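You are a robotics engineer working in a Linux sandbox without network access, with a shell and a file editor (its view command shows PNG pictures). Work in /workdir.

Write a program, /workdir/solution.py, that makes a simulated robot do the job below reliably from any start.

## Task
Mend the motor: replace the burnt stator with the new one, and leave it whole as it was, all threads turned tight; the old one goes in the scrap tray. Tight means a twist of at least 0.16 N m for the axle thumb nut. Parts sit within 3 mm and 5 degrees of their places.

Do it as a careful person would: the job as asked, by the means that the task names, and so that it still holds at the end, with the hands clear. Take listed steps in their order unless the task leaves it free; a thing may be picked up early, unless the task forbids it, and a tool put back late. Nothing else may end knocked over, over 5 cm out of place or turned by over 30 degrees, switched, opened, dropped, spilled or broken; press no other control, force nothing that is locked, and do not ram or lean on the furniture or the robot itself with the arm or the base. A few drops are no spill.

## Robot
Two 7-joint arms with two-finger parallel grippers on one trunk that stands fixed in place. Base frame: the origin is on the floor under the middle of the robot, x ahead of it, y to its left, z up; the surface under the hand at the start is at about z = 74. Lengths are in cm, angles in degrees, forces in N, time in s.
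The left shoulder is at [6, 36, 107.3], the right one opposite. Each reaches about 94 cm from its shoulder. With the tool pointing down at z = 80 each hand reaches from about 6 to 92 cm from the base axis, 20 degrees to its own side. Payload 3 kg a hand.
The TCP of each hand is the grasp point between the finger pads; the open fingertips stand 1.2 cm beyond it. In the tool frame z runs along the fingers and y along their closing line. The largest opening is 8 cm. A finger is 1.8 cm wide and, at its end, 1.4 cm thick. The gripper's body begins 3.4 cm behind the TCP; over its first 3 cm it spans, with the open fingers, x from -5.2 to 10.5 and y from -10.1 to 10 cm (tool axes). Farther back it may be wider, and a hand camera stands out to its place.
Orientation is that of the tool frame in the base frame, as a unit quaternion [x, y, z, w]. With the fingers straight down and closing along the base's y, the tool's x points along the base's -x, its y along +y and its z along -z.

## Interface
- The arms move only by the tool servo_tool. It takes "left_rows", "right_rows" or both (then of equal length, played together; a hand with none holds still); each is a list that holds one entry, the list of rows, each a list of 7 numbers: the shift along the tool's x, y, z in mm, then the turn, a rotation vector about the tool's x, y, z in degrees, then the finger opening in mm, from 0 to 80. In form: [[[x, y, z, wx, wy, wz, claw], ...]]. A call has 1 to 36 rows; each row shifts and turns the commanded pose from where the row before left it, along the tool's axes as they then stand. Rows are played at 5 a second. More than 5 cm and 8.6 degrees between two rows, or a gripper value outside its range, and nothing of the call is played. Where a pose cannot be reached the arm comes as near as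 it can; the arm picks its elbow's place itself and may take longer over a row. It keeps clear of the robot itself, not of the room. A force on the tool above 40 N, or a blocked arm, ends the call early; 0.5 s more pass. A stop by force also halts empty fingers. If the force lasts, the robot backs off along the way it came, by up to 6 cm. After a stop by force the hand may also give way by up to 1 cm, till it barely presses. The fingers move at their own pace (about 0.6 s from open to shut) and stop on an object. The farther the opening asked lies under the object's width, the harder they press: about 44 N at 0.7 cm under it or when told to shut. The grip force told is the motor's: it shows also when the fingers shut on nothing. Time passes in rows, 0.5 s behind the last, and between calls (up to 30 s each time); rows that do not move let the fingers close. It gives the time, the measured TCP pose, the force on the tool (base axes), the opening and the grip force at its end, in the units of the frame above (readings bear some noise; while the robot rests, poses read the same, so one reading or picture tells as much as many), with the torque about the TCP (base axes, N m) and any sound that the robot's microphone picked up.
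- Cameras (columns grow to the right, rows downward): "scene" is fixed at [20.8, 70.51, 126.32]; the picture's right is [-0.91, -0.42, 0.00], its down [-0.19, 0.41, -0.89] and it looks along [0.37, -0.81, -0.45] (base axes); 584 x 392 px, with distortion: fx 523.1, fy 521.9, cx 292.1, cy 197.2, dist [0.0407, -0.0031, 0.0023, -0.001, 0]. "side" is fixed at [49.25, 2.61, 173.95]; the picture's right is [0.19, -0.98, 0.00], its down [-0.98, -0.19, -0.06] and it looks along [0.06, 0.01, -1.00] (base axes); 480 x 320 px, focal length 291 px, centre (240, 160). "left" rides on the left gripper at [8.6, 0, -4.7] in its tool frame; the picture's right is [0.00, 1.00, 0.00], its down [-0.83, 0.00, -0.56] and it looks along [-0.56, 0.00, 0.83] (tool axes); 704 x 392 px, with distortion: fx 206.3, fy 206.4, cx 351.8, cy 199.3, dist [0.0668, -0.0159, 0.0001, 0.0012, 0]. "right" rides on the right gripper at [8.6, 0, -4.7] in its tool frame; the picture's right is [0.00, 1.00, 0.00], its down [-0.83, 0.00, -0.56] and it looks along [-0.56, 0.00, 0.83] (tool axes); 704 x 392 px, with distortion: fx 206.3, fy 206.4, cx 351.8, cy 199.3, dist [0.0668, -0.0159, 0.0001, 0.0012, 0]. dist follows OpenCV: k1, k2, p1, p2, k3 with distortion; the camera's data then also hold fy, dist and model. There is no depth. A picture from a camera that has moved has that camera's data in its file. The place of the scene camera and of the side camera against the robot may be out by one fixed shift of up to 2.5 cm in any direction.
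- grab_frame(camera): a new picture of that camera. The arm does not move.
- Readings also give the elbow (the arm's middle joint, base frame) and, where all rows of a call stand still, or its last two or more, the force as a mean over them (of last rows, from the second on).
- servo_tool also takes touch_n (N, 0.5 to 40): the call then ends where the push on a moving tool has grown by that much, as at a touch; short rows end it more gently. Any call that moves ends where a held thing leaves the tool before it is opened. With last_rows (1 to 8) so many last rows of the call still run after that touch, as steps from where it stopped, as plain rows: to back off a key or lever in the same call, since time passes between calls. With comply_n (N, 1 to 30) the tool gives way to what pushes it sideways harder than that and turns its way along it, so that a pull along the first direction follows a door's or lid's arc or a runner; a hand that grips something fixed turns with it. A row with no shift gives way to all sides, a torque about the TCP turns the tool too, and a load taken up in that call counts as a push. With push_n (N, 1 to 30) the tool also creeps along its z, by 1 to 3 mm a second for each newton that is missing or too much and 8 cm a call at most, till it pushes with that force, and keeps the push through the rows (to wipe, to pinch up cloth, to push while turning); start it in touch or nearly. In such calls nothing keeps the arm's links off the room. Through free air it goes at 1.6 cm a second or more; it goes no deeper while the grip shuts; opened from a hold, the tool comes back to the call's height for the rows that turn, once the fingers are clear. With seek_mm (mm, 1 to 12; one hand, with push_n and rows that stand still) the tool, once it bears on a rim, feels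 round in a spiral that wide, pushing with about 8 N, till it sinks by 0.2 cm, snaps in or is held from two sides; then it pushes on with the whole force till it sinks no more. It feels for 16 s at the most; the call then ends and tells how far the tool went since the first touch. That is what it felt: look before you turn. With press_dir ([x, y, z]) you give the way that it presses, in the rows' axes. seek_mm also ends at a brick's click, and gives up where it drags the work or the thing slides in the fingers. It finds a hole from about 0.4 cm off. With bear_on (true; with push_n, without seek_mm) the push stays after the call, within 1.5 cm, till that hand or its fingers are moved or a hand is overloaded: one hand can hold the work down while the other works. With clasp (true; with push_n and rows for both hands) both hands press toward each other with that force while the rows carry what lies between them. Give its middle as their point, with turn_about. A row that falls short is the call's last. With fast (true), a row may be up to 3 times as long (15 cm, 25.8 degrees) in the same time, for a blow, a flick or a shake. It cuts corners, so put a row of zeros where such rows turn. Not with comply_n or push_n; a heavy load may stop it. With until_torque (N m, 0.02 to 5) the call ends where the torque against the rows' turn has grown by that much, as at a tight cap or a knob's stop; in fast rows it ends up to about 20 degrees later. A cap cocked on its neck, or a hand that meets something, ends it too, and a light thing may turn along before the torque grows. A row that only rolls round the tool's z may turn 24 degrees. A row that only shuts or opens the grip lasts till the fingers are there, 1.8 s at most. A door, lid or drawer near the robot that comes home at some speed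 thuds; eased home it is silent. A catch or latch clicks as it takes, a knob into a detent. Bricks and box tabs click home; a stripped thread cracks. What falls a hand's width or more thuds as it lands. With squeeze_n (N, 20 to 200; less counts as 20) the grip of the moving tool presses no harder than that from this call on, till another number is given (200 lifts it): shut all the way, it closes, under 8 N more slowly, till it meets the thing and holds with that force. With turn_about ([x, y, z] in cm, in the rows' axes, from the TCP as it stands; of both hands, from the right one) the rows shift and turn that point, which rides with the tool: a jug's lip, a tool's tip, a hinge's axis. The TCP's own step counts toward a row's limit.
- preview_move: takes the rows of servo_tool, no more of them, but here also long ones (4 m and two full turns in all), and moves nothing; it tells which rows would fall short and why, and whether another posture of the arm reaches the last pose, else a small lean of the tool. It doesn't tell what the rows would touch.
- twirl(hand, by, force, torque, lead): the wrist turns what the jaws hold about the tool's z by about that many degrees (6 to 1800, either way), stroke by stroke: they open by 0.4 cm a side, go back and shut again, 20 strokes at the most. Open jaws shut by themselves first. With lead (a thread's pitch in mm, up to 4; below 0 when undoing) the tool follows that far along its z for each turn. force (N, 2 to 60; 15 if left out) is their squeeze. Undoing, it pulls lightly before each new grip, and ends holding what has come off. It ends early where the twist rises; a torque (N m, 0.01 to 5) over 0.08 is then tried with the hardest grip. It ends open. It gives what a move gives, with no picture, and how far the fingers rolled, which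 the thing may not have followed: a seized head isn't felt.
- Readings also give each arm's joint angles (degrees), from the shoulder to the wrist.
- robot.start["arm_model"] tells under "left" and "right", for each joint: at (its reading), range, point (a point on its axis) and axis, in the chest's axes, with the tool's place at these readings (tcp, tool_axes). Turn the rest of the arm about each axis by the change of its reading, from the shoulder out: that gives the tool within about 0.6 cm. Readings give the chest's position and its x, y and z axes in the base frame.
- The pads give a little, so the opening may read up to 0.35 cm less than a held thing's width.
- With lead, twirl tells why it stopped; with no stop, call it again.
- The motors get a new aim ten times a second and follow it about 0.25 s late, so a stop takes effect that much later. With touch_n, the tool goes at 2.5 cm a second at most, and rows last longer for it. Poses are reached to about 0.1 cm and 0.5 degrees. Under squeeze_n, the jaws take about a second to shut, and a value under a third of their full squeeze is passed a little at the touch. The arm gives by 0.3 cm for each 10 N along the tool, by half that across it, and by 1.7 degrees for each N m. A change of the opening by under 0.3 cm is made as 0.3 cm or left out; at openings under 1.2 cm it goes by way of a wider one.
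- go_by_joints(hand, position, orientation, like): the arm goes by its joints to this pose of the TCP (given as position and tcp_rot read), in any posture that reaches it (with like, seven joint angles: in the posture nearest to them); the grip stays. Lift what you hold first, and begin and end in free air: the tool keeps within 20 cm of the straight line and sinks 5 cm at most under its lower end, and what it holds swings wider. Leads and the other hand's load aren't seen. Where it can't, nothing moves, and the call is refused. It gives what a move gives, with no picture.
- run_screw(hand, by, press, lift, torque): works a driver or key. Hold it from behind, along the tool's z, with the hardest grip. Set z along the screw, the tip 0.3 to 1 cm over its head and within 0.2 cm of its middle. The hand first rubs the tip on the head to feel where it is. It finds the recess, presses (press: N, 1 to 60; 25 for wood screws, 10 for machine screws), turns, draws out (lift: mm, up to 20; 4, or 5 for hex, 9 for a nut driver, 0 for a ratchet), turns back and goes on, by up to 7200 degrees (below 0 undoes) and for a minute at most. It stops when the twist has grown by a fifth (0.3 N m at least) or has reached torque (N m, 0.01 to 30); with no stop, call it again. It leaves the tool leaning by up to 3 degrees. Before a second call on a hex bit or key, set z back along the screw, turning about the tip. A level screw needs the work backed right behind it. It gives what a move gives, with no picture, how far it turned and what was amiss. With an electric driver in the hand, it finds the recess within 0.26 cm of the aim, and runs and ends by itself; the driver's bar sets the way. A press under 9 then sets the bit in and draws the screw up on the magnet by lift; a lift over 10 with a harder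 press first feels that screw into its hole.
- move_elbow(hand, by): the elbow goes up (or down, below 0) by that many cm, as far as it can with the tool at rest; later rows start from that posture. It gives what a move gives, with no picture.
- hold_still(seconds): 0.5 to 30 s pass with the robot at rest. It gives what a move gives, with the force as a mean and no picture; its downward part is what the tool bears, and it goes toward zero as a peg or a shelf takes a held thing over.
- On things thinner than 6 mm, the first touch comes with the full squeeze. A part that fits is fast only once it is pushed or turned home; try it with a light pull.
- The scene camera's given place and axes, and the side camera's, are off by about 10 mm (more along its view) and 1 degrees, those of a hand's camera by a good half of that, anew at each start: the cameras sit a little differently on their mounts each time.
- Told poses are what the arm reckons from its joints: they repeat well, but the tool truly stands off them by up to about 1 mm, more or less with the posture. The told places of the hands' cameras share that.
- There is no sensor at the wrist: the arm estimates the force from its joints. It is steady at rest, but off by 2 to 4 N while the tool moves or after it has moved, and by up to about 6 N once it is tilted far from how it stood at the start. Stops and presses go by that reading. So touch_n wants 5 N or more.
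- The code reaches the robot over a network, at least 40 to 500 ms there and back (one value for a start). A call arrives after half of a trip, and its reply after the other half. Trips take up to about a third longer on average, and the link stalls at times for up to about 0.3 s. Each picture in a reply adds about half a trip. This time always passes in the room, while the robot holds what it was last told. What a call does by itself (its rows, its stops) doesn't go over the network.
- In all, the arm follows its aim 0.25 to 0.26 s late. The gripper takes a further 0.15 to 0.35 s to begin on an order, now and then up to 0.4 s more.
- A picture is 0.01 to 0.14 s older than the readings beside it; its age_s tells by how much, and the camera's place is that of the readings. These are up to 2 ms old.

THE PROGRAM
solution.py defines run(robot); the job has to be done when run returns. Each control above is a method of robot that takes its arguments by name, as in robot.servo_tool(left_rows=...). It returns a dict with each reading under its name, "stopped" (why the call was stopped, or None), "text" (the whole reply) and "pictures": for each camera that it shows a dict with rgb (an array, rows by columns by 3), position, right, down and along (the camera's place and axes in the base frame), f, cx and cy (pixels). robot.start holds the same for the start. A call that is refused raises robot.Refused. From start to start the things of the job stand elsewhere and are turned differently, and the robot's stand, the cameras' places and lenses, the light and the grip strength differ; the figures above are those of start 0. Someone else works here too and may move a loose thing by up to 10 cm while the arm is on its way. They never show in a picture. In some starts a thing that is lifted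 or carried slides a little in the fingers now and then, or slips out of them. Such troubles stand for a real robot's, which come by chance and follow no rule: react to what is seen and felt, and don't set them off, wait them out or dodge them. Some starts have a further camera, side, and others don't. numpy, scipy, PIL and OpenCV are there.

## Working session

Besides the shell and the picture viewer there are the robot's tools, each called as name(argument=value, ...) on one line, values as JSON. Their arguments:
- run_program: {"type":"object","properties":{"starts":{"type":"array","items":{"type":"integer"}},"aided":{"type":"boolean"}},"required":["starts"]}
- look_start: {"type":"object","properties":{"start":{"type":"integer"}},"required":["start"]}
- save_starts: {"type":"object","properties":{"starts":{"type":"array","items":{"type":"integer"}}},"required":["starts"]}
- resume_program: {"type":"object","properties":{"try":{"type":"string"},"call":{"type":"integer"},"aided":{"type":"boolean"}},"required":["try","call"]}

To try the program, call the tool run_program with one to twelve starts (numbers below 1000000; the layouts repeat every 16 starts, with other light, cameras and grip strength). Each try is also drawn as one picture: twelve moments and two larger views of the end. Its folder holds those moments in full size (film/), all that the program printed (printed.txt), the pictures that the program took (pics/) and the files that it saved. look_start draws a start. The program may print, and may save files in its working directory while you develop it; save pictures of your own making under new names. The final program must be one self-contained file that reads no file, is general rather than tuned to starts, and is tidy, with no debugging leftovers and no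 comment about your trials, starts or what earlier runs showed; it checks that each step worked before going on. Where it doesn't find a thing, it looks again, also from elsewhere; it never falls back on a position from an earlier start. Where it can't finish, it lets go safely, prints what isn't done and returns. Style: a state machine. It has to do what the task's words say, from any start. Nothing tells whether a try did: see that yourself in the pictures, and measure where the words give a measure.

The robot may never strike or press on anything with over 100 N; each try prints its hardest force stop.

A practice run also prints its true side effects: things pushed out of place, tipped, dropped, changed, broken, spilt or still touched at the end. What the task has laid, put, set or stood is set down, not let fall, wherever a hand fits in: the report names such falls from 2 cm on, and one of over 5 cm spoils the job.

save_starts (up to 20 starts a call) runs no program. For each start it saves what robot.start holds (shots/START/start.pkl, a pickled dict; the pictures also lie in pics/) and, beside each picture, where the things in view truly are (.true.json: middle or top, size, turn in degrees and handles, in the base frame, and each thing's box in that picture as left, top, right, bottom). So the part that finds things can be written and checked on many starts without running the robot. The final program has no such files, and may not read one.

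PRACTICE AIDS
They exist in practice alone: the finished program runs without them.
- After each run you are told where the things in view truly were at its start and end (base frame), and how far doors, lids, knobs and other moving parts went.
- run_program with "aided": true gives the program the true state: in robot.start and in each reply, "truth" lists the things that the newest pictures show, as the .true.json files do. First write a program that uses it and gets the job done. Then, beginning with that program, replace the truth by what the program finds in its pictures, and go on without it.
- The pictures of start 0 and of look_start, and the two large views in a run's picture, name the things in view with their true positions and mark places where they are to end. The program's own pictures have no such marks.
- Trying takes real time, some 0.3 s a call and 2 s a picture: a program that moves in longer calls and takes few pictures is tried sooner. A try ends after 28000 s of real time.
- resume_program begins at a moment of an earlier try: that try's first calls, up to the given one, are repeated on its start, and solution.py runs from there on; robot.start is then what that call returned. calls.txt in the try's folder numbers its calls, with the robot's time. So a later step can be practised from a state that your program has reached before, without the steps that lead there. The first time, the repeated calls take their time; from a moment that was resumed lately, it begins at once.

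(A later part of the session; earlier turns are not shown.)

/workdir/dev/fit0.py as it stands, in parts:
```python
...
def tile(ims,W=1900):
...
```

```bash
cd /workdir; ls -d runs/*; grep -h "fine" runs/*/printed.txt | head -40; grep "MOVED\|lost\|stopped\|reach\|not in\|heard" runs/00[89]*/printed.txt runs/01*/printed.txt | grep -v "put t" | cut -c1-400
```

```text
runs/002_start0
runs/003_start0
runs/004_start0
runs/005_start0
runs/006_start0
runs/007_start0
runs/008_start1
runs/008_start10
runs/008_start12
runs/008_start14
runs/008_start18
runs/008_start20
runs/008_start25
runs/008_start27
runs/008_start3
runs/008_start5
runs/008_start7
runs/008_start8
   fine [-0.04  0.02 -0.09] [-0.01  0.02  0.06] [-0.01  0.02  0.05]
   fine [-0.03 -0.05 -0.03] [ 0.    0.05 -0.03] [-0.01  0.05  0.08]
   fine [-0.07 -0.02 -0.06] [ 0.02 -0.01  0.06] [ 0.02 -0.01  0.06]
   fine [-0.13  0.   -0.01] [0.03 0.   0.01] [ 0.04 -0.01  0.02]
   fine [-0.02  0.04  0.07] [-0.03  0.03 -0.05] [ 0.03 -0.08 -0.03]
   fine [0.02 0.03 0.04] [-0.02  0.01  0.01]
   fine [-0.05  0.09 -0.07] [ 0.   -0.07  0.05] [ 0.01 -0.03 -0.03]
   fine [-0.01 -0.02 -0.01]
   fine [ 0.02 -0.03  0.01] [0.01 0.09 0.01] [ 0.02 -0.02  0.02]
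   fine [0.41 0.   1.1 ] [0.41 0.02 1.04] [ 0.53 -0.05  1.04]
   fine [-0.11  0.08 -0.15] [ 0.04 -0.05 -0.04] [0.04 0.08 0.07]
   fine [ 0.04 -0.03  0.07] [ 0.   -0.03 -0.06] [-0.01  0.07 -0.06]
   fine [ 0.    0.05 -0.02] [ 0.06 -0.03 -0.03] [-0.06 -0.03  0.07]
   fine [-0.03  0.01 -0.04] [-0.03  0.02  0.06] [ 0.03 -0.06 -0.05]
   fine [ 0.05  0.01 -0.03] [0.06 0.01 0.  ] [-0.08  0.02  0.  ]
   fine [ 0.02  0.02 -0.02]
   fine [ 0.04  0.03 -0.05] [-0.05 -0.01  0.07] [ 0.05  0.02 -0.05]
   fine [0.11 0.05 2.78] [0.25 0.13 2.57] [0.36 0.26 2.45]
   fine [0.08 0.02 0.85] [ 0.16 -0.06  0.63] [ 0.16 -0.06  0.61]
   fine [0.02 0.14 0.6 ] [0.02 0.15 0.57] [0.03 0.13 0.52]
   fine [-0.04  0.03  0.04] [ 0.07 -0.05 -0.06] [-0.02  0.02  0.04]
   fine [ 0.03 -0.05  0.02] [0.01 0.1  0.01] [-0.03 -0.1   0.02]
   fine [-0.06 -0.11  0.  ] [0.06 0.05 0.02] [-0.04  0.04  0.  ]
   fine [ 0.01 -0.01 -0.01]
   fine [-0.06 -0.04 -0.05] [ 0.07  0.03 -0.01] [-0.01 -0.03  0.  ]
   fine [-0.06 -0.01 -0.02] [0.02 0.02 0.  ]
   fine [ 0.05 -0.05 -0.08] [-0.01  0.05  0.04] [ 0.05 -0.07  0.03]
   fine [ 0.    0.04 -0.03] [ 0.04 -0.06 -0.02] [-0.01  0.05  0.09]
   fine [0.01 0.   0.01]
   fine [-0.01 -0.01 -0.04] [-0.03 -0.01  0.06] [ 0.06  0.04 -0.07]
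   fine [-0.02 -0.01 -0.04] [-0.01 -0.01  0.09] [-0.02  0.   -0.04]
   fine [-0.03  0.    0.02] [-0.04 -0.01  0.03] [ 0.03  0.04 -0.11]
   fine [-0.02 -0.02  0.02]
   fine [0.01 0.   0.05] [-0.01 -0.01 -0.06] [-0.01  0.    0.05]
   fine [-0.08  0.06  0.01] [ 0.   -0.02 -0.01]
   fine [ 0.    0.04 -0.01] [ 0.07 -0.04  0.  ] [ 0.03  0.06 -0.01]
   fine [-0.03 -0.02  0.01] [0.02 0.03 0.  ] [0.03 0.03 0.  ]
runs/008_start12/printed.txt:MOVED LATE [8.7 5.  0. ]
runs/008_start12/printed.txt:carried t 45.3 p [70.85, -24.95, 86.02] e [0. 0. 0.] yaw 0.0 tilt [-0.46  0.11] F [-1.7, 0.2, 0.5] M [-0.07, -0.27, -0.03] gap 3.0 0.1 J7 12.4 stopped in row 1 (right hand): the held thing left the tool; the commanded pose is now the measured one ['heard: thud', 'stops so far: 1, the hardest at 40 N']
runs/008_start12/printed.txt:lost t 47.2 p [70.86, -24.99, 86.03] e [ 0.01 -0.04  0.01] yaw -0.1 tilt [-0.46  0.  ] F [-1.5, -0.2, 0.2] M [-0.02, -0.25, -0.06] gap 3.0 0.1 J7 12.5  ['stops so far: 1, the hardest at 40 N']
runs/008_start14/printed.txt:MOVED LATE [-0.8 -4.7  0. ]
runs/008_start14/printed.txt:carried t 43.5 p [63.44, -27.08, 85.79] e [0. 0. 0.] yaw 0.1 tilt [-0.12  0.92] F [-0.6, 1.1, 2.3] M [-0.14, -0.03, -0.2] gap 2.99 0.1 J7 10.4 stopped in row 6 (right hand): the held thing left the tool; the commanded pose is now the measured one ['heard: thud', 'stops so far: 1, the hardest at 50 N']
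runs/008_start14/printed.txt:lost t 45.2 p [63.43, -27.07, 85.79] e [-0.01  0.01  0.  ] yaw 0.1 tilt [-0.12  0.92] F [-0.6, 0.9, 2.3] M [-0.12, -0.04, -0.2] gap 2.99 0.0 J7 10.4  ['stops so far: 1, the hardest at 50 N']
runs/008_start20/printed.txt:lost t 45.9 p [53.35, -24.88, 86.14] e [-0.15  0.12  0.14] yaw 0.9 tilt [1.   3.56] F [1.0, -1.2, 0.5] M [0.1, 0.07, 0.05] gap 3.0 0.1 J7 9.4  ['stops so far: 3, the hardest at 53 N']
runs/008_start20/printed.txt:grip t 58.5 p [62.24, 1.03, 75.96] e [0. 0. 0.] yaw -0.7 tilt [-0.01 -1.72] F [0.6, -2.1, 1.1] M [-0.04, 0.16, 0.06] gap 4.6 38.5 J7 42.7 stopped in row 1 (right hand): the force on the tool passed its limit at 40 N (the readings are from after the stop); the commanded pose is now the measured one ['stops so far: 5, the hardest at 53 N']
runs/008_start20/printed.txt:lost t 69.1 p [53.44, -26.97, 85.9] e [-0.06  0.03 -0.1 ] yaw -0.7 tilt [ 0.11 -1.49] F [1.3, -1.2, 1.2] M [-0.07, 0.14, -0.03] gap 3.0 0.0 J7 16.6  ['stops so far: 5, the hardest at 53 N']
runs/008_start20/printed.txt:grip t 81.3 p [61.99, 0.85, 75.92] e [0. 0. 0.] yaw -0.6 tilt [ 0.1  -2.63] F [-1.8, 3.3, 4.6] M [0.06, -0.08, -0.09] gap 4.6 38.5 J7 43.2 stopped in row 1 (right hand): the force on the tool passed its limit at 42 N (the readings are from after the stop); the commanded pose is now the measured one ['stops so far: 6, the hardest at 53 N']
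runs/008_start20/printed.txt:lost t 92.1 p [53.5, -29.21, 85.81] e [-0.   -0.21 -0.19] yaw -0.6 tilt [ 0.1  -2.41] F [0.1, -1.1, -1.3] M [0.15, -0.09, 0.0] gap 3.04 0.0 J7 15.1  ['stops so far: 6, the hardest at 53 N']
runs/008_start5/printed.txt:MOVED LATE [-5.3 -3.1  0. ]
runs/008_start7/printed.txt:carried t 73.9 p [63.54, -27.01, 86.06] e [0. 0. 0.] yaw -0.0 tilt [-0.11  0.  ] F [-0.7, 2.2, -1.1] M [-0.4, 0.06, -0.06] gap 3.01 0.0 J7 11.1 stopped in row 6 (right hand): the held thing left the tool; the commanded pose is now the measured one ['heard: thud']
runs/008_start7/printed.txt:lost t 75.7 p [63.54, -27.01, 86.04] e [ 0.    0.   -0.02] yaw -0.0 tilt [-0.11 -0.11] F [-1.2, 2.2, 0.0] M [-0.39, 0.0, -0.09] gap 3.01 0.0 J7 11.2  grep: runs/01*/printed.txt: No such file or directory
```

```bash
cd /workdir && ls -la . dev tmp runs && cat dev/lib1.py && cat dev/cam0.py && cat dev/fit0.py
```

```text
.:
total 40
drwxr-xr-x  8 agent agent 4096 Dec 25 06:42 .
drwxr-xr-x 22 root  root  4096 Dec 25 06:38 ..
drwxr-xr-x  2 agent agent 4096 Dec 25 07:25 dev
drwxr-xr-x  2 agent agent 4096 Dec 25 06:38 pics
drwxr-xr-x 20 agent agent 4096 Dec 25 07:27 runs
drwxr-xr-x 18 agent agent 4096 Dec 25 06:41 shots
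-rw-r--r--  1 agent agent 5871 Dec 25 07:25 solution.py
drwxr-xr-x  3 agent agent 4096 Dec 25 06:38 start0
drwxr-xr-x  2 agent agent 4096 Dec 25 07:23 tmp

dev:
total 64
drwxr-xr-x 2 agent agent 4096 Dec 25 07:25 .
drwxr-xr-x 8 agent agent 4096 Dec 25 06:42 ..
-rw-r--r-- 1 agent agent 1794 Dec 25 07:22 cam0.py
-rw-r--r-- 1 agent agent 1304 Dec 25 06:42 e1.py
-rw-r--r-- 1 agent agent 1078 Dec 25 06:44 e2.py
-rw-r--r-- 1 agent agent 2585 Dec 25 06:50 e3.py
-rw-r--r-- 1 agent agent 2175 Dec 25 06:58 e4.py
-rw-r--r-- 1 agent agent 1382 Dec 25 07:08 e5.py
-rw-r--r-- 1 agent agent  889 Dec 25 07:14 e6.py
-rw-r--r-- 1 agent agent 2800 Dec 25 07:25 e7.py
-rw-r--r-- 1 agent agent 3481 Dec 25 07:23 fit0.py
-rw-r--r-- 1 agent agent 1840 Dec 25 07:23 g1.py
-rw-r--r-- 1 agent agent  901 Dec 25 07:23 g2.py
-rw-r--r-- 1 agent agent 1188 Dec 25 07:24 g3.py
-rw-r--r-- 1 agent agent 2088 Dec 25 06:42 lib0.py
-rw-r--r-- 1 agent agent 3071 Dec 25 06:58 lib1.py

runs:
total 80
drwxr-xr-x 20 agent agent 4096 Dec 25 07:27 .
drwxr-xr-x  8 agent agent 4096 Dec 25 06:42 ..
drwxr-xr-x  4 agent agent 4096 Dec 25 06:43 002_start0
drwxr-xr-x  4 agent agent 4096 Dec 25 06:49 003_start0
drwxr-xr-x  4 agent agent 4096 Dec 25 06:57 004_start0
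drwxr-xr-x  4 agent agent 4096 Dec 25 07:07 005_start0
drwxr-xr-x  4 agent agent 4096 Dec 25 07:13 006_start0
drwxr-xr-x  4 agent agent 4096 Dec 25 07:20 007_start0
drwxr-xr-x  4 agent agent 4096 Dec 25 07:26 008_start1
drwxr-xr-x  4 agent agent 4096 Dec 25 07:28 008_start10
drwxr-xr-x  4 agent agent 4096 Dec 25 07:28 008_start12
drwxr-xr-x  4 agent agent 4096 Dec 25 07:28 008_start14
drwxr-xr-x  4 agent agent 4096 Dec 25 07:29 008_start18
drwxr-xr-x  4 agent agent 4096 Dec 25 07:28 008_start20
drwxr-xr-x  4 agent agent 4096 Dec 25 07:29 008_start25
drwxr-xr-x  4 agent agent 4096 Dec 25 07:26 008_start27
drwxr-xr-x  4 agent agent 4096 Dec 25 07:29 008_start3
drwxr-xr-x  4 agent agent 4096 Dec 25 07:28 008_start5
drwxr-xr-x  4 agent agent 4096 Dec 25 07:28 008_start7
drwxr-xr-x  4 agent agent 4096 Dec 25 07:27 008_start8

tmp:
total 10444
drwxr-xr-x 2 agent agent    4096 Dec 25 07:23 .
drwxr-xr-x 8 agent agent    4096 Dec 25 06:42 ..
-rw-r--r-- 1 agent agent 1470886 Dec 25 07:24 a.png
-rw-r--r-- 1 agent agent 2152376 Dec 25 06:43 b.png
-rw-r--r-- 1 agent agent 3351943 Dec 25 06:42 scene.png
-rw-r--r-- 1 agent agent 3694214 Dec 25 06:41 side.png
-rw-r--r-- 1 agent agent     706 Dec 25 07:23 x0.pkl
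-rw-r--r-- 1 agent agent     730 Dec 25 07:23 x1.pkl
import numpy as np, cv2, pickle, time
from scipy.spatial.transform import Rotation as Rot
DOWN = Rot.from_quat([0,1,0,0])
def yawrot(yaw, pitch=0):
    return Rot.from_euler('z', yaw, degrees=True)*Rot.from_euler('y', pitch, degrees=True)*DOWN
def truth(r):
    return {o['name']:o for o in r.get('truth',[])}
def pt(r, names=None):
    for o in r.get('truth',[]):
        if 'centre' in o and o['name'] not in('leaflet','scrap tray') and (names is None or any(n in o['name'] for n in names)): print('     ',o['name'],o['centre'],o['yaw'],o['tilt'],o['foot_top_z'])
class Arm:
    def __init__(s, robot, hand, claw=None):
        s.r=robot; s.h=hand; s.last=robot.start; s.claw=s.last[hand+'_finger_gap']*10 if claw is None else claw
        s.sync()
    def sync(s): s.cp=s.p; s.cR=s.R
    @property
    def p(s): return np.array(s.last[s.h+'_position'])
    @property
    def R(s): return Rot.from_quat(s.last[s.h+'_tcp_rot'])
    def show(s, tag=''):
        l=s.last; h=s.h; M=s.R.as_matrix()
        print(tag, 't',l['time'],'p',l[h+'_position'],'e',np.round(s.p-s.cp,2),'yaw %.1f'%np.degrees(np.arctan2(-M[1,0],-M[0,0])),'tilt',np.round(np.degrees(M[:2,2]),2),'F',l[h+'_wrist_force'],'M',l[h+'_moment'],'gap',l[h+'_finger_gap'],l[h+'_grasp_force'],'J7',l[h+'_joint angles'][6],l['stopped'] or '', [x for x in l['text'].split('\n') if not x.startswith(('left_','right_','time','chest','right joints','left joints','stopped'))] or '')
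    def servo(s, rows, **k):
        s.last=s.r.servo_tool(**{s.h+'_rows':[[list(map(float,r)) for r in rows]]}, **k); s.claw=rows[-1][6]
        for r in rows:
            s.cp=s.cp+s.cR.apply(r[:3])/10; s.cR=s.cR*Rot.from_rotvec(r[3:6],degrees=True)
        if s.last['stopped'] or 'push_n' in k or 'comply_n' in k: s.sync()
        return s.last
    def rows(s,p0,R0,p,R,claw,step):
        rv=(R0.inv()*R).as_rotvec()
        n=int(max(1,np.ceil(np.linalg.norm(p-p0)/step-1e-6),np.ceil(np.degrees(np.linalg.norm(rv))/8)))
        rows=[]; Rc=R0; pc=p0
        for i in range(1,n+1):
            d=np.round(Rc.inv().apply(p0+(p-p0)*i/n-pc)*10,1); w=np.round((Rc.inv()*R0*Rot.from_rotvec(rv*i/n)).as_rotvec(degrees=True),1)
            rows.append([*d,*w,claw]); pc=pc+Rc.apply(d)/10; Rc=Rc*Rot.from_rotvec(w,degrees=True)
        return rows
    def move(s, p=None, R=None, claw=None, step=3.5, tail=0, **k):
        p=s.cp if p is None else np.array(p,float); R=s.cR if R is None else R
        claw=s.claw if claw is None else claw
        rows=s.rows(s.cp,s.cR,p,R,claw,step)+[[0,0,0,0,0,0,claw]]*tail
        for i in range(0,len(rows),36):
            s.servo(rows[i:i+36],**k)
            if s.last['stopped']: break
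        return s.last
    def grip(s,claw,**k): return s.servo([[0,0,0,0,0,0,claw]],**k)
    def snap(s, name, cam=None):
        r=s.r.grab_frame(camera=cam or s.h)
        pic=r['pictures'][cam or s.h]
        pickle.dump(dict(pic=pic,p=s.p,q=s.R.as_quat(),gap=s.last[s.h+'_finger_gap'],truth=r.get('truth')),open(name+'.pkl','wb'))
        cv2.imwrite(name+'.png',pic['rgb'][:,:,::-1])
        return r
import numpy as np, cv2, pickle
from scipy.spatial.transform import Rotation as Rot
class Cam:
    def __init__(s,pic,corr=np.zeros(6)):
        s.pic=pic; s.rgb=pic['rgb']; s.R0=np.array([pic['right'],pic['down'],pic['along']],float).T
        u,_,v=np.linalg.svd(s.R0); s.R0=u@v
        s.p0=np.array(pic['position'],float); s.f=np.array([pic['f'],pic.get('fy',pic['f'])]); s.c=np.array([pic['cx'],pic['cy']])-0.5
        s.d=np.array(pic.get('dist',np.zeros(5)),float); s.set(corr)
    def set(s,corr):
        s.p=s.p0+s.R0@corr[:3]; s.R=s.R0@Rot.from_rotvec(corr[3:]).as_matrix(); return s
    def proj(s,P):
        q=(np.asarray(P,float)-s.p)@s.R; x=q[...,0]/q[...,2]; y=q[...,1]/q[...,2]; r2=x*x+y*y; k1,k2,p1,p2,k3=s.d
        g=1+r2*(k1+r2*(k2+r2*k3))
        return np.stack([x*g+2*p1*x*y+p2*(r2+2*x*x),y*g+p1*(r2+2*y*y)+2*p2*x*y],-1)*s.f+s.c
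    def ray(s,uv):
        K=np.array([[s.f[0],0,s.c[0]],[0,s.f[1],s.c[1]],[0,0,1]])
        n=cv2.undistortPointsIter(np.array(uv,float).reshape(-1,1,2),K,s.d,None,None,(3,50,1e-9)).reshape(-1,2)
        return np.c_[n,np.ones(len(n))]@s.R.T
    def onz(s,uv,z):
        r=s.ray(uv); return s.p+r*((z-s.p[2])/r[:,2:3])
    def ortho(s,cx,cy,z,w,h,k):
        ys=cy-(np.arange(int(w*k))-w*k/2)/k; xs=cx-(np.arange(int(h*k))-h*k/2)/k
        P=np.stack(np.broadcast_arrays(xs[:,None],ys[None,:],z),-1); uv=s.proj(P).astype(np.float32)
        return cv2.remap(s.rgb,uv[...,0],uv[...,1],cv2.INTER_CUBIC)
def load(n): return pickle.load(open(n+'.pkl','rb'))
def grid(im,k,step=1):
    im=im.copy(); h,w=im.shape[:2]
    for i in range(-30,31):
        for j in range(-30,31):
            x=int(w/2+i*k*step); y=int(h/2+j*k*step)
            if 0<=x<w and 0<=y<h: cv2.circle(im,(x,y),2 if (i%5==0 and j%5==0) else 1,(0,255,0),-1)
    return im
import sys; sys.path.insert(0,'/workdir/dev')
from cam0 import *
def circle(r,z,n=48,a0=0,a1=2*np.pi):
    a=a0+(a1-a0)*(np.arange(n)+.5)/n
    return np.c_[r*np.cos(a),r*np.sin(a),np.full(n,z)],np.c_[-np.sin(a),np.cos(a),np.zeros(n)]
def arc(r,z,eye,near,n=24,trim=0.15):
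    d=np.hypot(*eye[:2]); az=np.arctan2(eye[1],eye[0]); h=np.arccos(min(1,r/d))
    return circle(r,z,n,az-h+trim*h,az+h-trim*h) if near else circle(r,z,n,az+h,az+2*np.pi-h)
def line(a,b,n):
    a=np.array(a,float);b=np.array(b,float); t=(np.arange(n)+.5)[:,None]/n
    return a+(b-a)*t,np.tile((b-a)/np.linalg.norm(b-a),(n,1))
def search(cam,P,T,w,R):
    uv=cam.proj(P); t=cam.proj(P+0.01*T)-uv; t/=np.linalg.norm(t,axis=1,keepdims=True); n=np.c_[-t[:,1],t[:,0]]
    s=np.arange(-R-1,R+1.01,0.25); img=cam.rgb.astype(np.float32); prof=0
    for k in(-1,0,1):
        g=(uv[:,None]+s[None,:,None]*n[:,None]+k*t[:,None]).astype(np.float32)
        prof=prof+cv2.remap(img,g[...,0],g[...,1],cv2.INTER_CUBIC)/3
    d=(prof[:,6:]-prof[:,:-6]); s=s[3:-3]
    r=np.linalg.norm(d,axis=2)/1.73 if w is None else d@np.array(w,np.float32)
    i=np.clip((r*(1-0.3*(s/R)**2)).argmax(1),1,len(s)-2); a=np.arange(len(i)); r0,r1,r2=r[a,i-1],r[a,i],r[a,i+1]
    off=s[i]+0.25*np.clip(0.5*(r0-r2)/np.minimum(r0-2*r1+r2,-1e-6),-2,2)
    H,W=cam.rgb.shape[:2]
    ok=(r1>6)&(np.abs(off)<R)&(uv[:,0]>3)&(uv[:,0]<W-4)&(uv[:,1]>3)&(uv[:,1]<H-4)
    return uv+off[:,None]*n,n,ok*np.minimum(r1/25,1)
def fit(x,free,views,Rs=(8,5,3,2,2),prior={}):
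    # views: list of (cam, model) ; model(x,cam)-> list of (P,T,w) in base frame
    x=dict(x)
    def C(cam,x): return cam.set(np.array([x.get(k,0) for k in('tx','ty','tz','rx','ry','rz')]))
    x0=dict(x)
    for R in Rs:
        M=[[search(C(cam,x),P,T,w,R) for P,T,w in model(x,cam)] for cam,model in views]
        def res(x): 
            return np.concatenate([((C(cam,x).proj(P)-m)*n).sum(1) for (cam,model),Ms in zip(views,M) for (P,T,w),(m,n,ok) in zip(model(x,C(cam,x)),Ms)])
        w0=np.concatenate([ok for Ms in M for m,n,ok in Ms])
        for it in range(4):
            r=res(x); J=np.stack([(res({**x,k:x[k]+1e-4})-r)/1e-4 for k in free],1)
            w=w0/(1+(r/(0.15*R))**2)
            pw=np.array([1/prior.get(k,1.0)**2 for k in free])*0.1
            H=J.T@(J*w[:,None])+np.diag(pw); d=-np.linalg.solve(H,J.T@(w*r)+pw*np.array([x[k]-x0[k] for k in free]))
            for k,v in zip(free,d): x[k]+=v
    r=res(x); 
    return x,M,dict(med=np.median(np.abs(r[w0>0])),inl=np.mean((np.abs(r)<0.7)&(w0>0)),sd=dict(zip(free,0.3*np.sqrt(np.diag(np.linalg.inv(H))))))
def draw(cam,groups,Ms=None,box=None,k=3):
    pts=np.vstack([cam.proj(P) for P,T,w in groups])
    if box is None:
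        lo=np.maximum(pts.min(0)-10,0).astype(int); hi=np.minimum(pts.max(0)+10,cam.rgb.shape[1::-1]).astype(int)
    else: lo,hi=np.array(box[:2]),np.array(box[2:])
    im=cv2.resize(cam.rgb[lo[1]:hi[1],lo[0]:hi[0],::-1],None,fx=k,fy=k,interpolation=cv2.INTER_CUBIC)
    for p in pts: cv2.circle(im,tuple(np.round(((p-lo+.5)*k-.5)*16).astype(int)),16,(0,255,0),-1,cv2.LINE_AA,4)
    return im
def tile(ims,W=1900):
    rows=[[]];w=0
    for im in ims:
        if w+im.shape[1]>W: rows.append([]);w=0
        rows[-1].append(im);w+=im.shape[1]
    out=np.zeros((sum(max(i.shape[0] for i in r) for r in rows),W,3),np.uint8);y=0
    for r in rows:
        x=0
        for i in r: out[y:y+i.shape[0],x:x+i.shape[1]]=i;x+=i.shape[1]
        y+=max(i.shape[0] for i in r)
    return out
```

```bash
cd /workdir && cat dev/g1.py && cat dev/g2.py && cat dev/e7.py && cat shots/0/pics/000_right.true.json
```

```text
from fit0 import *
LUM=(.4,.5,.1); RED=(-1,.5,.5)
def model(x,cam):
    o=np.array([x['x'],x['y'],x['z']]); R=Rot.from_euler('z',x['yaw']).as_matrix(); e=(cam.p-o)@R
    a,b,t=x['a'],x['b'],x['t']; G=[]
    ox,oy=x['ox'],x['oy']
    c=[(a+ox,-b+oy),(a+ox,b+oy),(-a+ox,b+oy),(-a+ox,-b+oy)]
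    for i in range(4):
        p,q=np.array(c[i]),np.array(c[(i+1)%4]); d=q-p; out=np.dot(e[:2]-p,[d[1],-d[0]])>0
        z=0 if out else t; G.append((*line([*(p+.05*d),z],[*(q-.05*d),z],40 if i%2==0 else 20),LUM))
    for yc in (x['c1'],x['c2']):
        u,v,h=x['cu'],x['cv'],x['ch']; c=[(u,yc-v),(u,yc+v),(-u,yc+v),(-u,yc-v)]
        for i in range(4):
            p,q=np.array(c[i]),np.array(c[(i+1)%4]); d=q-p
            G.append((*line([*(p+.1*d),h],[*(q-.1*d),h],4 if i%2==0 else 10),(-.3,-.4,-.3)))
    G.append((*circle(x['nr'],x['nz'],40),None)); G.append((*circle(x['nh'],x['nz'],16),LUM))
    G.append((*arc(x['br'],x['bz1'],e,True,30),RED))
    G.append((*arc(x['br'],x['bz2'],e,False,40),RED))
    return [(P@R.T+o,T@R.T,w) for P,T,w in G]
x=dict(x=65.5,y=-1,z=74,yaw=0,a=4.5,b=9.5,t=0.4,ox=0,oy=0,c1=6.8,c2=-4.4,cu=1.7,cv=.65,ch=4.0,nr=1.4,nz=9.2,nh=.4,br=2.8,bz1=5.9,bz2=6.4,tx=0,ty=0,tz=0,rx=0,ry=0,rz=0)
V=[(Cam(load('runs/002_start0/'+n)['pic']),model) for n in ['a0','m1','m2','m3','m4','m5','leaf3']]
cams=['tx','ty','tz','rx','ry','rz']
x,M,q=fit(x,['x','y','yaw','a','b']+cams,V,Rs=(12,8,5,3),prior=dict(rx=.02,ry=.02,rz=.02))
print({k:round(v,3) for k,v in x.items()},q['med'],q['inl'])
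x,M,q=fit(x,[k for k in x if k not in('z',)],V,Rs=(5,4,3,2,2,1.5),prior=dict(rx=.02,ry=.02,rz=.02))
print({k:round(float(v),4) for k,v in x.items()},q['med'],q['inl']); print({k:round(float(v),3) for k,v in q['sd'].items()})
pickle.dump(x,open('tmp/x0.pkl','wb'))
cv2.imwrite('tmp/a.png',tile([draw(c,model(x,c),k=2.5) for c,m in V[1:]]))
exec(open('dev/g1.py').read().split("x,M,q=fit")[0])
x=pickle.load(open('tmp/x0.pkl','rb')); x.update(nz=9.2,nr=1.4,nh=.4,t=.4,a=4.5,b=9.5,ch=3.8)
m0=model
def model(x,cam):
    o=np.array([x['x'],x['y'],x['z']]); e=cam.p-o; P,T=arc(1.4,x['nz']-x['nt'],e,True,20)
    return m0(x,cam)+[(P+o,T,None)]
x['nt']=1.3
V=[(c,model) for c,m in V]
x,M,q=fit(x,[k for k in x if k not in('z','nz','nr','nh','nt')],V,Rs=(5,4,3),prior=dict(rx=.02,ry=.02,rz=.02))
x,M,q=fit(x,[k for k in x if k not in('z',)],V,Rs=(5,4,3,2,2,1.5),prior=dict(rx=.02,ry=.02,rz=.02))
print({k:round(float(v),4) for k,v in x.items()},q['med'],q['inl'])
pickle.dump(x,open('tmp/x1.pkl','wb'))
for v in V:
    x2,M,q=fit(x,['x','y','z','yaw'],[v],Rs=(3,2,1.5)); print([round(float(x2[k]-x[k]),4) for k in('x','y','z','yaw')],round(q['med'],3),round(q['inl'],2))
cv2.imwrite('tmp/a.png',tile([draw(c,model(x,c),k=3.5) for c,m in V[2:5]]))
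def run(robot):
    T=truth(robot.start)
    m=np.array(T['axle thumb nut']['centre']); x,y=m[:2]
    st=np.array(T['new stator']['centre'])
    hand='right' if y<2 else 'left'; other='left' if y<2 else 'right'; sg=1 if hand=='left' else -1
    a=Arm(robot,hand); b=Arm(robot,other)
    ra=a.rows(a.cp,a.cR,np.array([48,20*sg,108]),yawrot(0),80,1.5); rb=b.rows(b.cp,b.cR,np.array([48,-20*sg,108]),yawrot(0),80,1.5)
    b.move([48,-20*sg,108]); a.move([48,20*sg,108])
    a.snap('sv_a'); b.snap('sv_b')
    b.move([38,-40*sg,108])
    def fine(p,R):
        a.move(p,R,tail=1); o=[np.round(a.p-p,2)]
        for k in range(2):
            e=p-a.p
            if np.abs(e).max()<0.025: break
            a.move(a.cp+e,tail=1); o.append(np.round(a.p-p,2))
        print('   fine',*o)
    a.move([x,y,98],tail=1); a.show('c0'); a.snap('c0')
    a.move([x,y,88],yawrot(65*sg),tail=1); a.show('c1'); a.snap('c1')
    a.move(R=yawrot(0)); a.move([x,y,88],yawrot(-90*sg),tail=1); a.show('c2'); a.snap('c2')
    a.move([x,y,88],yawrot(0)); fine(np.array([x,y,84.]),yawrot(0)); a.show('c3'); pt(a.snap('c3'),['new'])
    a.move([x,y,92])
    if hand=='left': 
        a.move([40,40,108]); a=b; a.move([55,-20,100])
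    if np.hypot(st[0]-6,st[1]+36)>79: 
        a.move([72,st[1],92],tail=1); a.snap('far'); return
    for k in range(3):
        a.move([st[0],st[1],a.cp[2]],yawrot(0)); a.move([st[0],st[1],86],claw=70,tail=1); r=a.snap('s%d'%k); pt(r,['new'])
        if 'new stator' not in truth(r): print('not in view'); break
        s2=np.array(truth(r)['new stator']['centre'])
        if np.linalg.norm(s2-st)>0.3:
            print('MOVED',s2-st); st=s2; a.move([st[0],st[1],86],tail=1); a.snap('s%db'%k)
        fine(np.array([st[0],st[1],75.4]),yawrot(0)); r=a.snap('g%d'%k); pt(r,['new'])
        s2=np.array(truth(r).get('new stator',dict(centre=st+5))['centre'])
        if np.linalg.norm(s2-st)>0.3: print('MOVED LATE',s2-st); st=s2; a.move([a.cp[0],a.cp[1],86]); continue
        a.grip(30); a.show('grip')
        if k==0: a.snap('h0')
        a.move([st[0],st[1],86],step=2); a.show('lifted')
        for tx,ty in [(x-12,y-22),(x-12,y-14)]:
            if a.last['stopped']: break
            a.move([tx,ty-2*k,86],step=2,tail=1); a.show('carried')
        r=a.snap('k%d'%k); pt(r,['new'])
        if a.last['stopped'] or a.last[a.h+'_finger_gap']<4:
            a.last=robot.hold_still(seconds=1); a.show('lost'); a.grip(80); r=a.snap('lost%d'%k); pt(r,['new']); r=a.snap('lostside','scene'); pt(r,['new'])
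            if 'new stator' not in truth(r): break
            st=np.array(truth(r)['new stator']['centre']); continue
        a.move([a.cp[0],a.cp[1],76.2]); a.move([a.cp[0],a.cp[1],75],step=0.1,touch_n=5); a.show('put'); a.grip(70); st=np.array([*a.p[:2],74.7]); a.move([*st[:2],86])
{"time_s": 0.0, "things": [{"name": "new stator", "centre": [47.9, -11.1, 74.7], "size": [4.6, 4.6, 1.4], "yaw": 106.0, "tilt": 0, "foot_top_z": [74.0, 75.4], "box": [377, 6, 413, 53]}, {"name": "brass collar", "centre": [65.5, -1.0, 81.5], "size": [1.8, 1.8, 0.9], "yaw": -90.0, "tilt": 0, "foot_top_z": [81.0, 81.9]}, {"name": "motor bell", "centre": [65.5, -1.0, 79.9], "size": [5.8, 5.6, 2.3], "yaw": -90.0, "tilt": 0, "foot_top_z": [78.7, 81.0], "box": [426, 143, 466, 178]}, {"name": "axle thumb nut", "centre": [65.5, -1.0, 82.6], "size": [2.8, 2.8, 1.3], "yaw": -90.0, "tilt": 0, "foot_top_z": [81.9, 83.2], "box": [442, 159, 463, 178]}, {"name": "burnt stator", "centre": [65.5, -1.0, 79.5], "size": [4.6, 4.6, 1.4], "yaw": -90.0, "tilt": 0, "foot_top_z": [78.8, 80.2], "box": [433, 150, 462, 175]}, {"name": "scrap tray", "top": [67.0, 23.0, 74.4], "size": [11.6, 9.6], "yaw": -90.0}, {"name": "scrap tray", "centre": [67.0, 23.0, 75.5], "size": [13.0, 11.0, 3.0], "yaw": -90.0, "tilt": 0, "foot_top_z": [74.0, 77.0], "box": [516, 125, 635, 189]}]}
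```

View /workdir/start0/pics/000_scene.png

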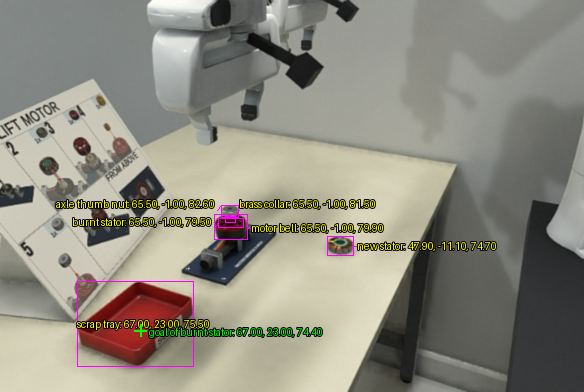

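View /workdir/start0/pics/000_right.png

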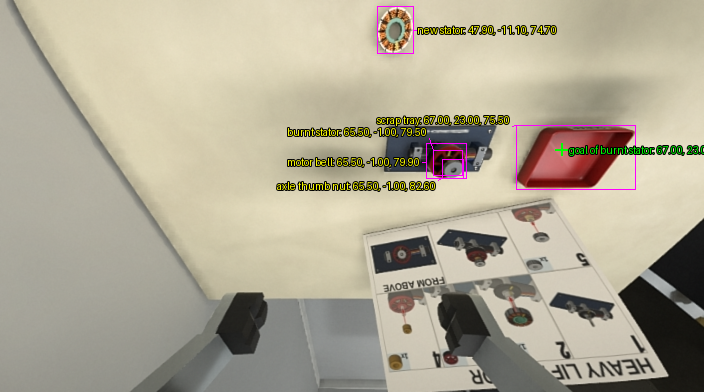

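```bash
cd /workdir && ls runs/008_start3 runs/008_start7 runs/004_start0 runs/005_start0 && cat > dev/v1.py <<'E'
import sys; sys.path.insert(0,'/workdir/dev')
from fit0 import *
import glob
ims=[cv2.imread(f) for f in sys.argv[1:]]
cv2.imwrite('tmp/a.png',tile(ims,W=1408))
E
python3 dev/v1.py runs/008_start3/{sv_a,sv_b,c0,c1,c2,c3,s0,g0}.png
```

```text
runs/004_start0:
axle1.pkl
axle1.png
axle2.pkl
axle2.png
axle3.pkl
axle3.png
bell_held.pkl
bell_held.png
bell_on.pkl
bell_on.png
bell_on2.pkl
bell_on2.png
bell_table.pkl
bell_table.png
calls.txt
collar_held.pkl
collar_held.png
collar_on.pkl
collar_on.png
collar_on2.pkl
collar_on2.png
collar_table.pkl
collar_table.png
film
film.png
n12.pkl
n12.png
n13.pkl
n13.png
n14.pkl
n14.png
n15.pkl
n15.png
n16.pkl
n16.png
n17.pkl
n17.png
n3.pkl
n3.png
new1.pkl
new1.png
new2.pkl
new2.png
new3.pkl
new3.png
nut_held.pkl
nut_held.png
nut_table.pkl
nut_table.png
pics
printed.txt
solution.py
st_held.pkl
st_held.png
st_on.pkl
st_on.png
st_on2.pkl
st_on2.png
st_tray.pkl
st_tray.png

runs/005_start0:
bell_held2.pkl
bell_held2.png
bell_on.pkl
bell_on.png
bell_t1.pkl
bell_t1.png
calls.txt
collar_held.pkl
collar_held.png
collar_held2.pkl
collar_held2.png
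collar_on.pkl
collar_on.png
collar_t1.pkl
collar_t1.png
collar_t2.pkl
collar_t2.png
film
film.png
nut_held2.pkl
nut_held2.png
nut_t1.pkl
nut_t1.png
pics
printed.txt
solution.py
t.pkl
t.png
t12.pkl
t12.png
t6.pkl
t6.png

runs/008_start3:
c0.pkl
c0.png
c1.pkl
c1.png
c2.pkl
c2.png
c3.pkl
c3.png
calls.txt
film
film.png
g0.pkl
g0.png
g1.pkl
g1.png
g2.pkl
g2.png
h0.pkl
h0.png
k0.pkl
k0.png
k1.pkl
k1.png
k2.pkl
k2.png
pics
printed.txt
s0.pkl
s0.png
s1.pkl
s1.png
s2.pkl
s2.png
solution.py
sv_a.pkl
sv_a.png
sv_b.pkl
sv_b.png

runs/008_start7:
c0.pkl
c0.png
c1.pkl
c1.png
c2.pkl
c2.png
c3.pkl
c3.png
calls.txt
film
film.png
g0.pkl
g0.png
g1.pkl
g1.png
g2.pkl
g2.png
h0.pkl
h0.png
k0.pkl
k0.png
k1.pkl
k1.png
k2.pkl
k2.png
lost2.pkl
lost2.png
lostside.pkl
lostside.png
pics
printed.txt
s0.pkl
s0.png
s1.pkl
s1.png
s2.pkl
s2.png
solution.py
sv_a.pkl
sv_a.png
sv_b.pkl
sv_b.png
```

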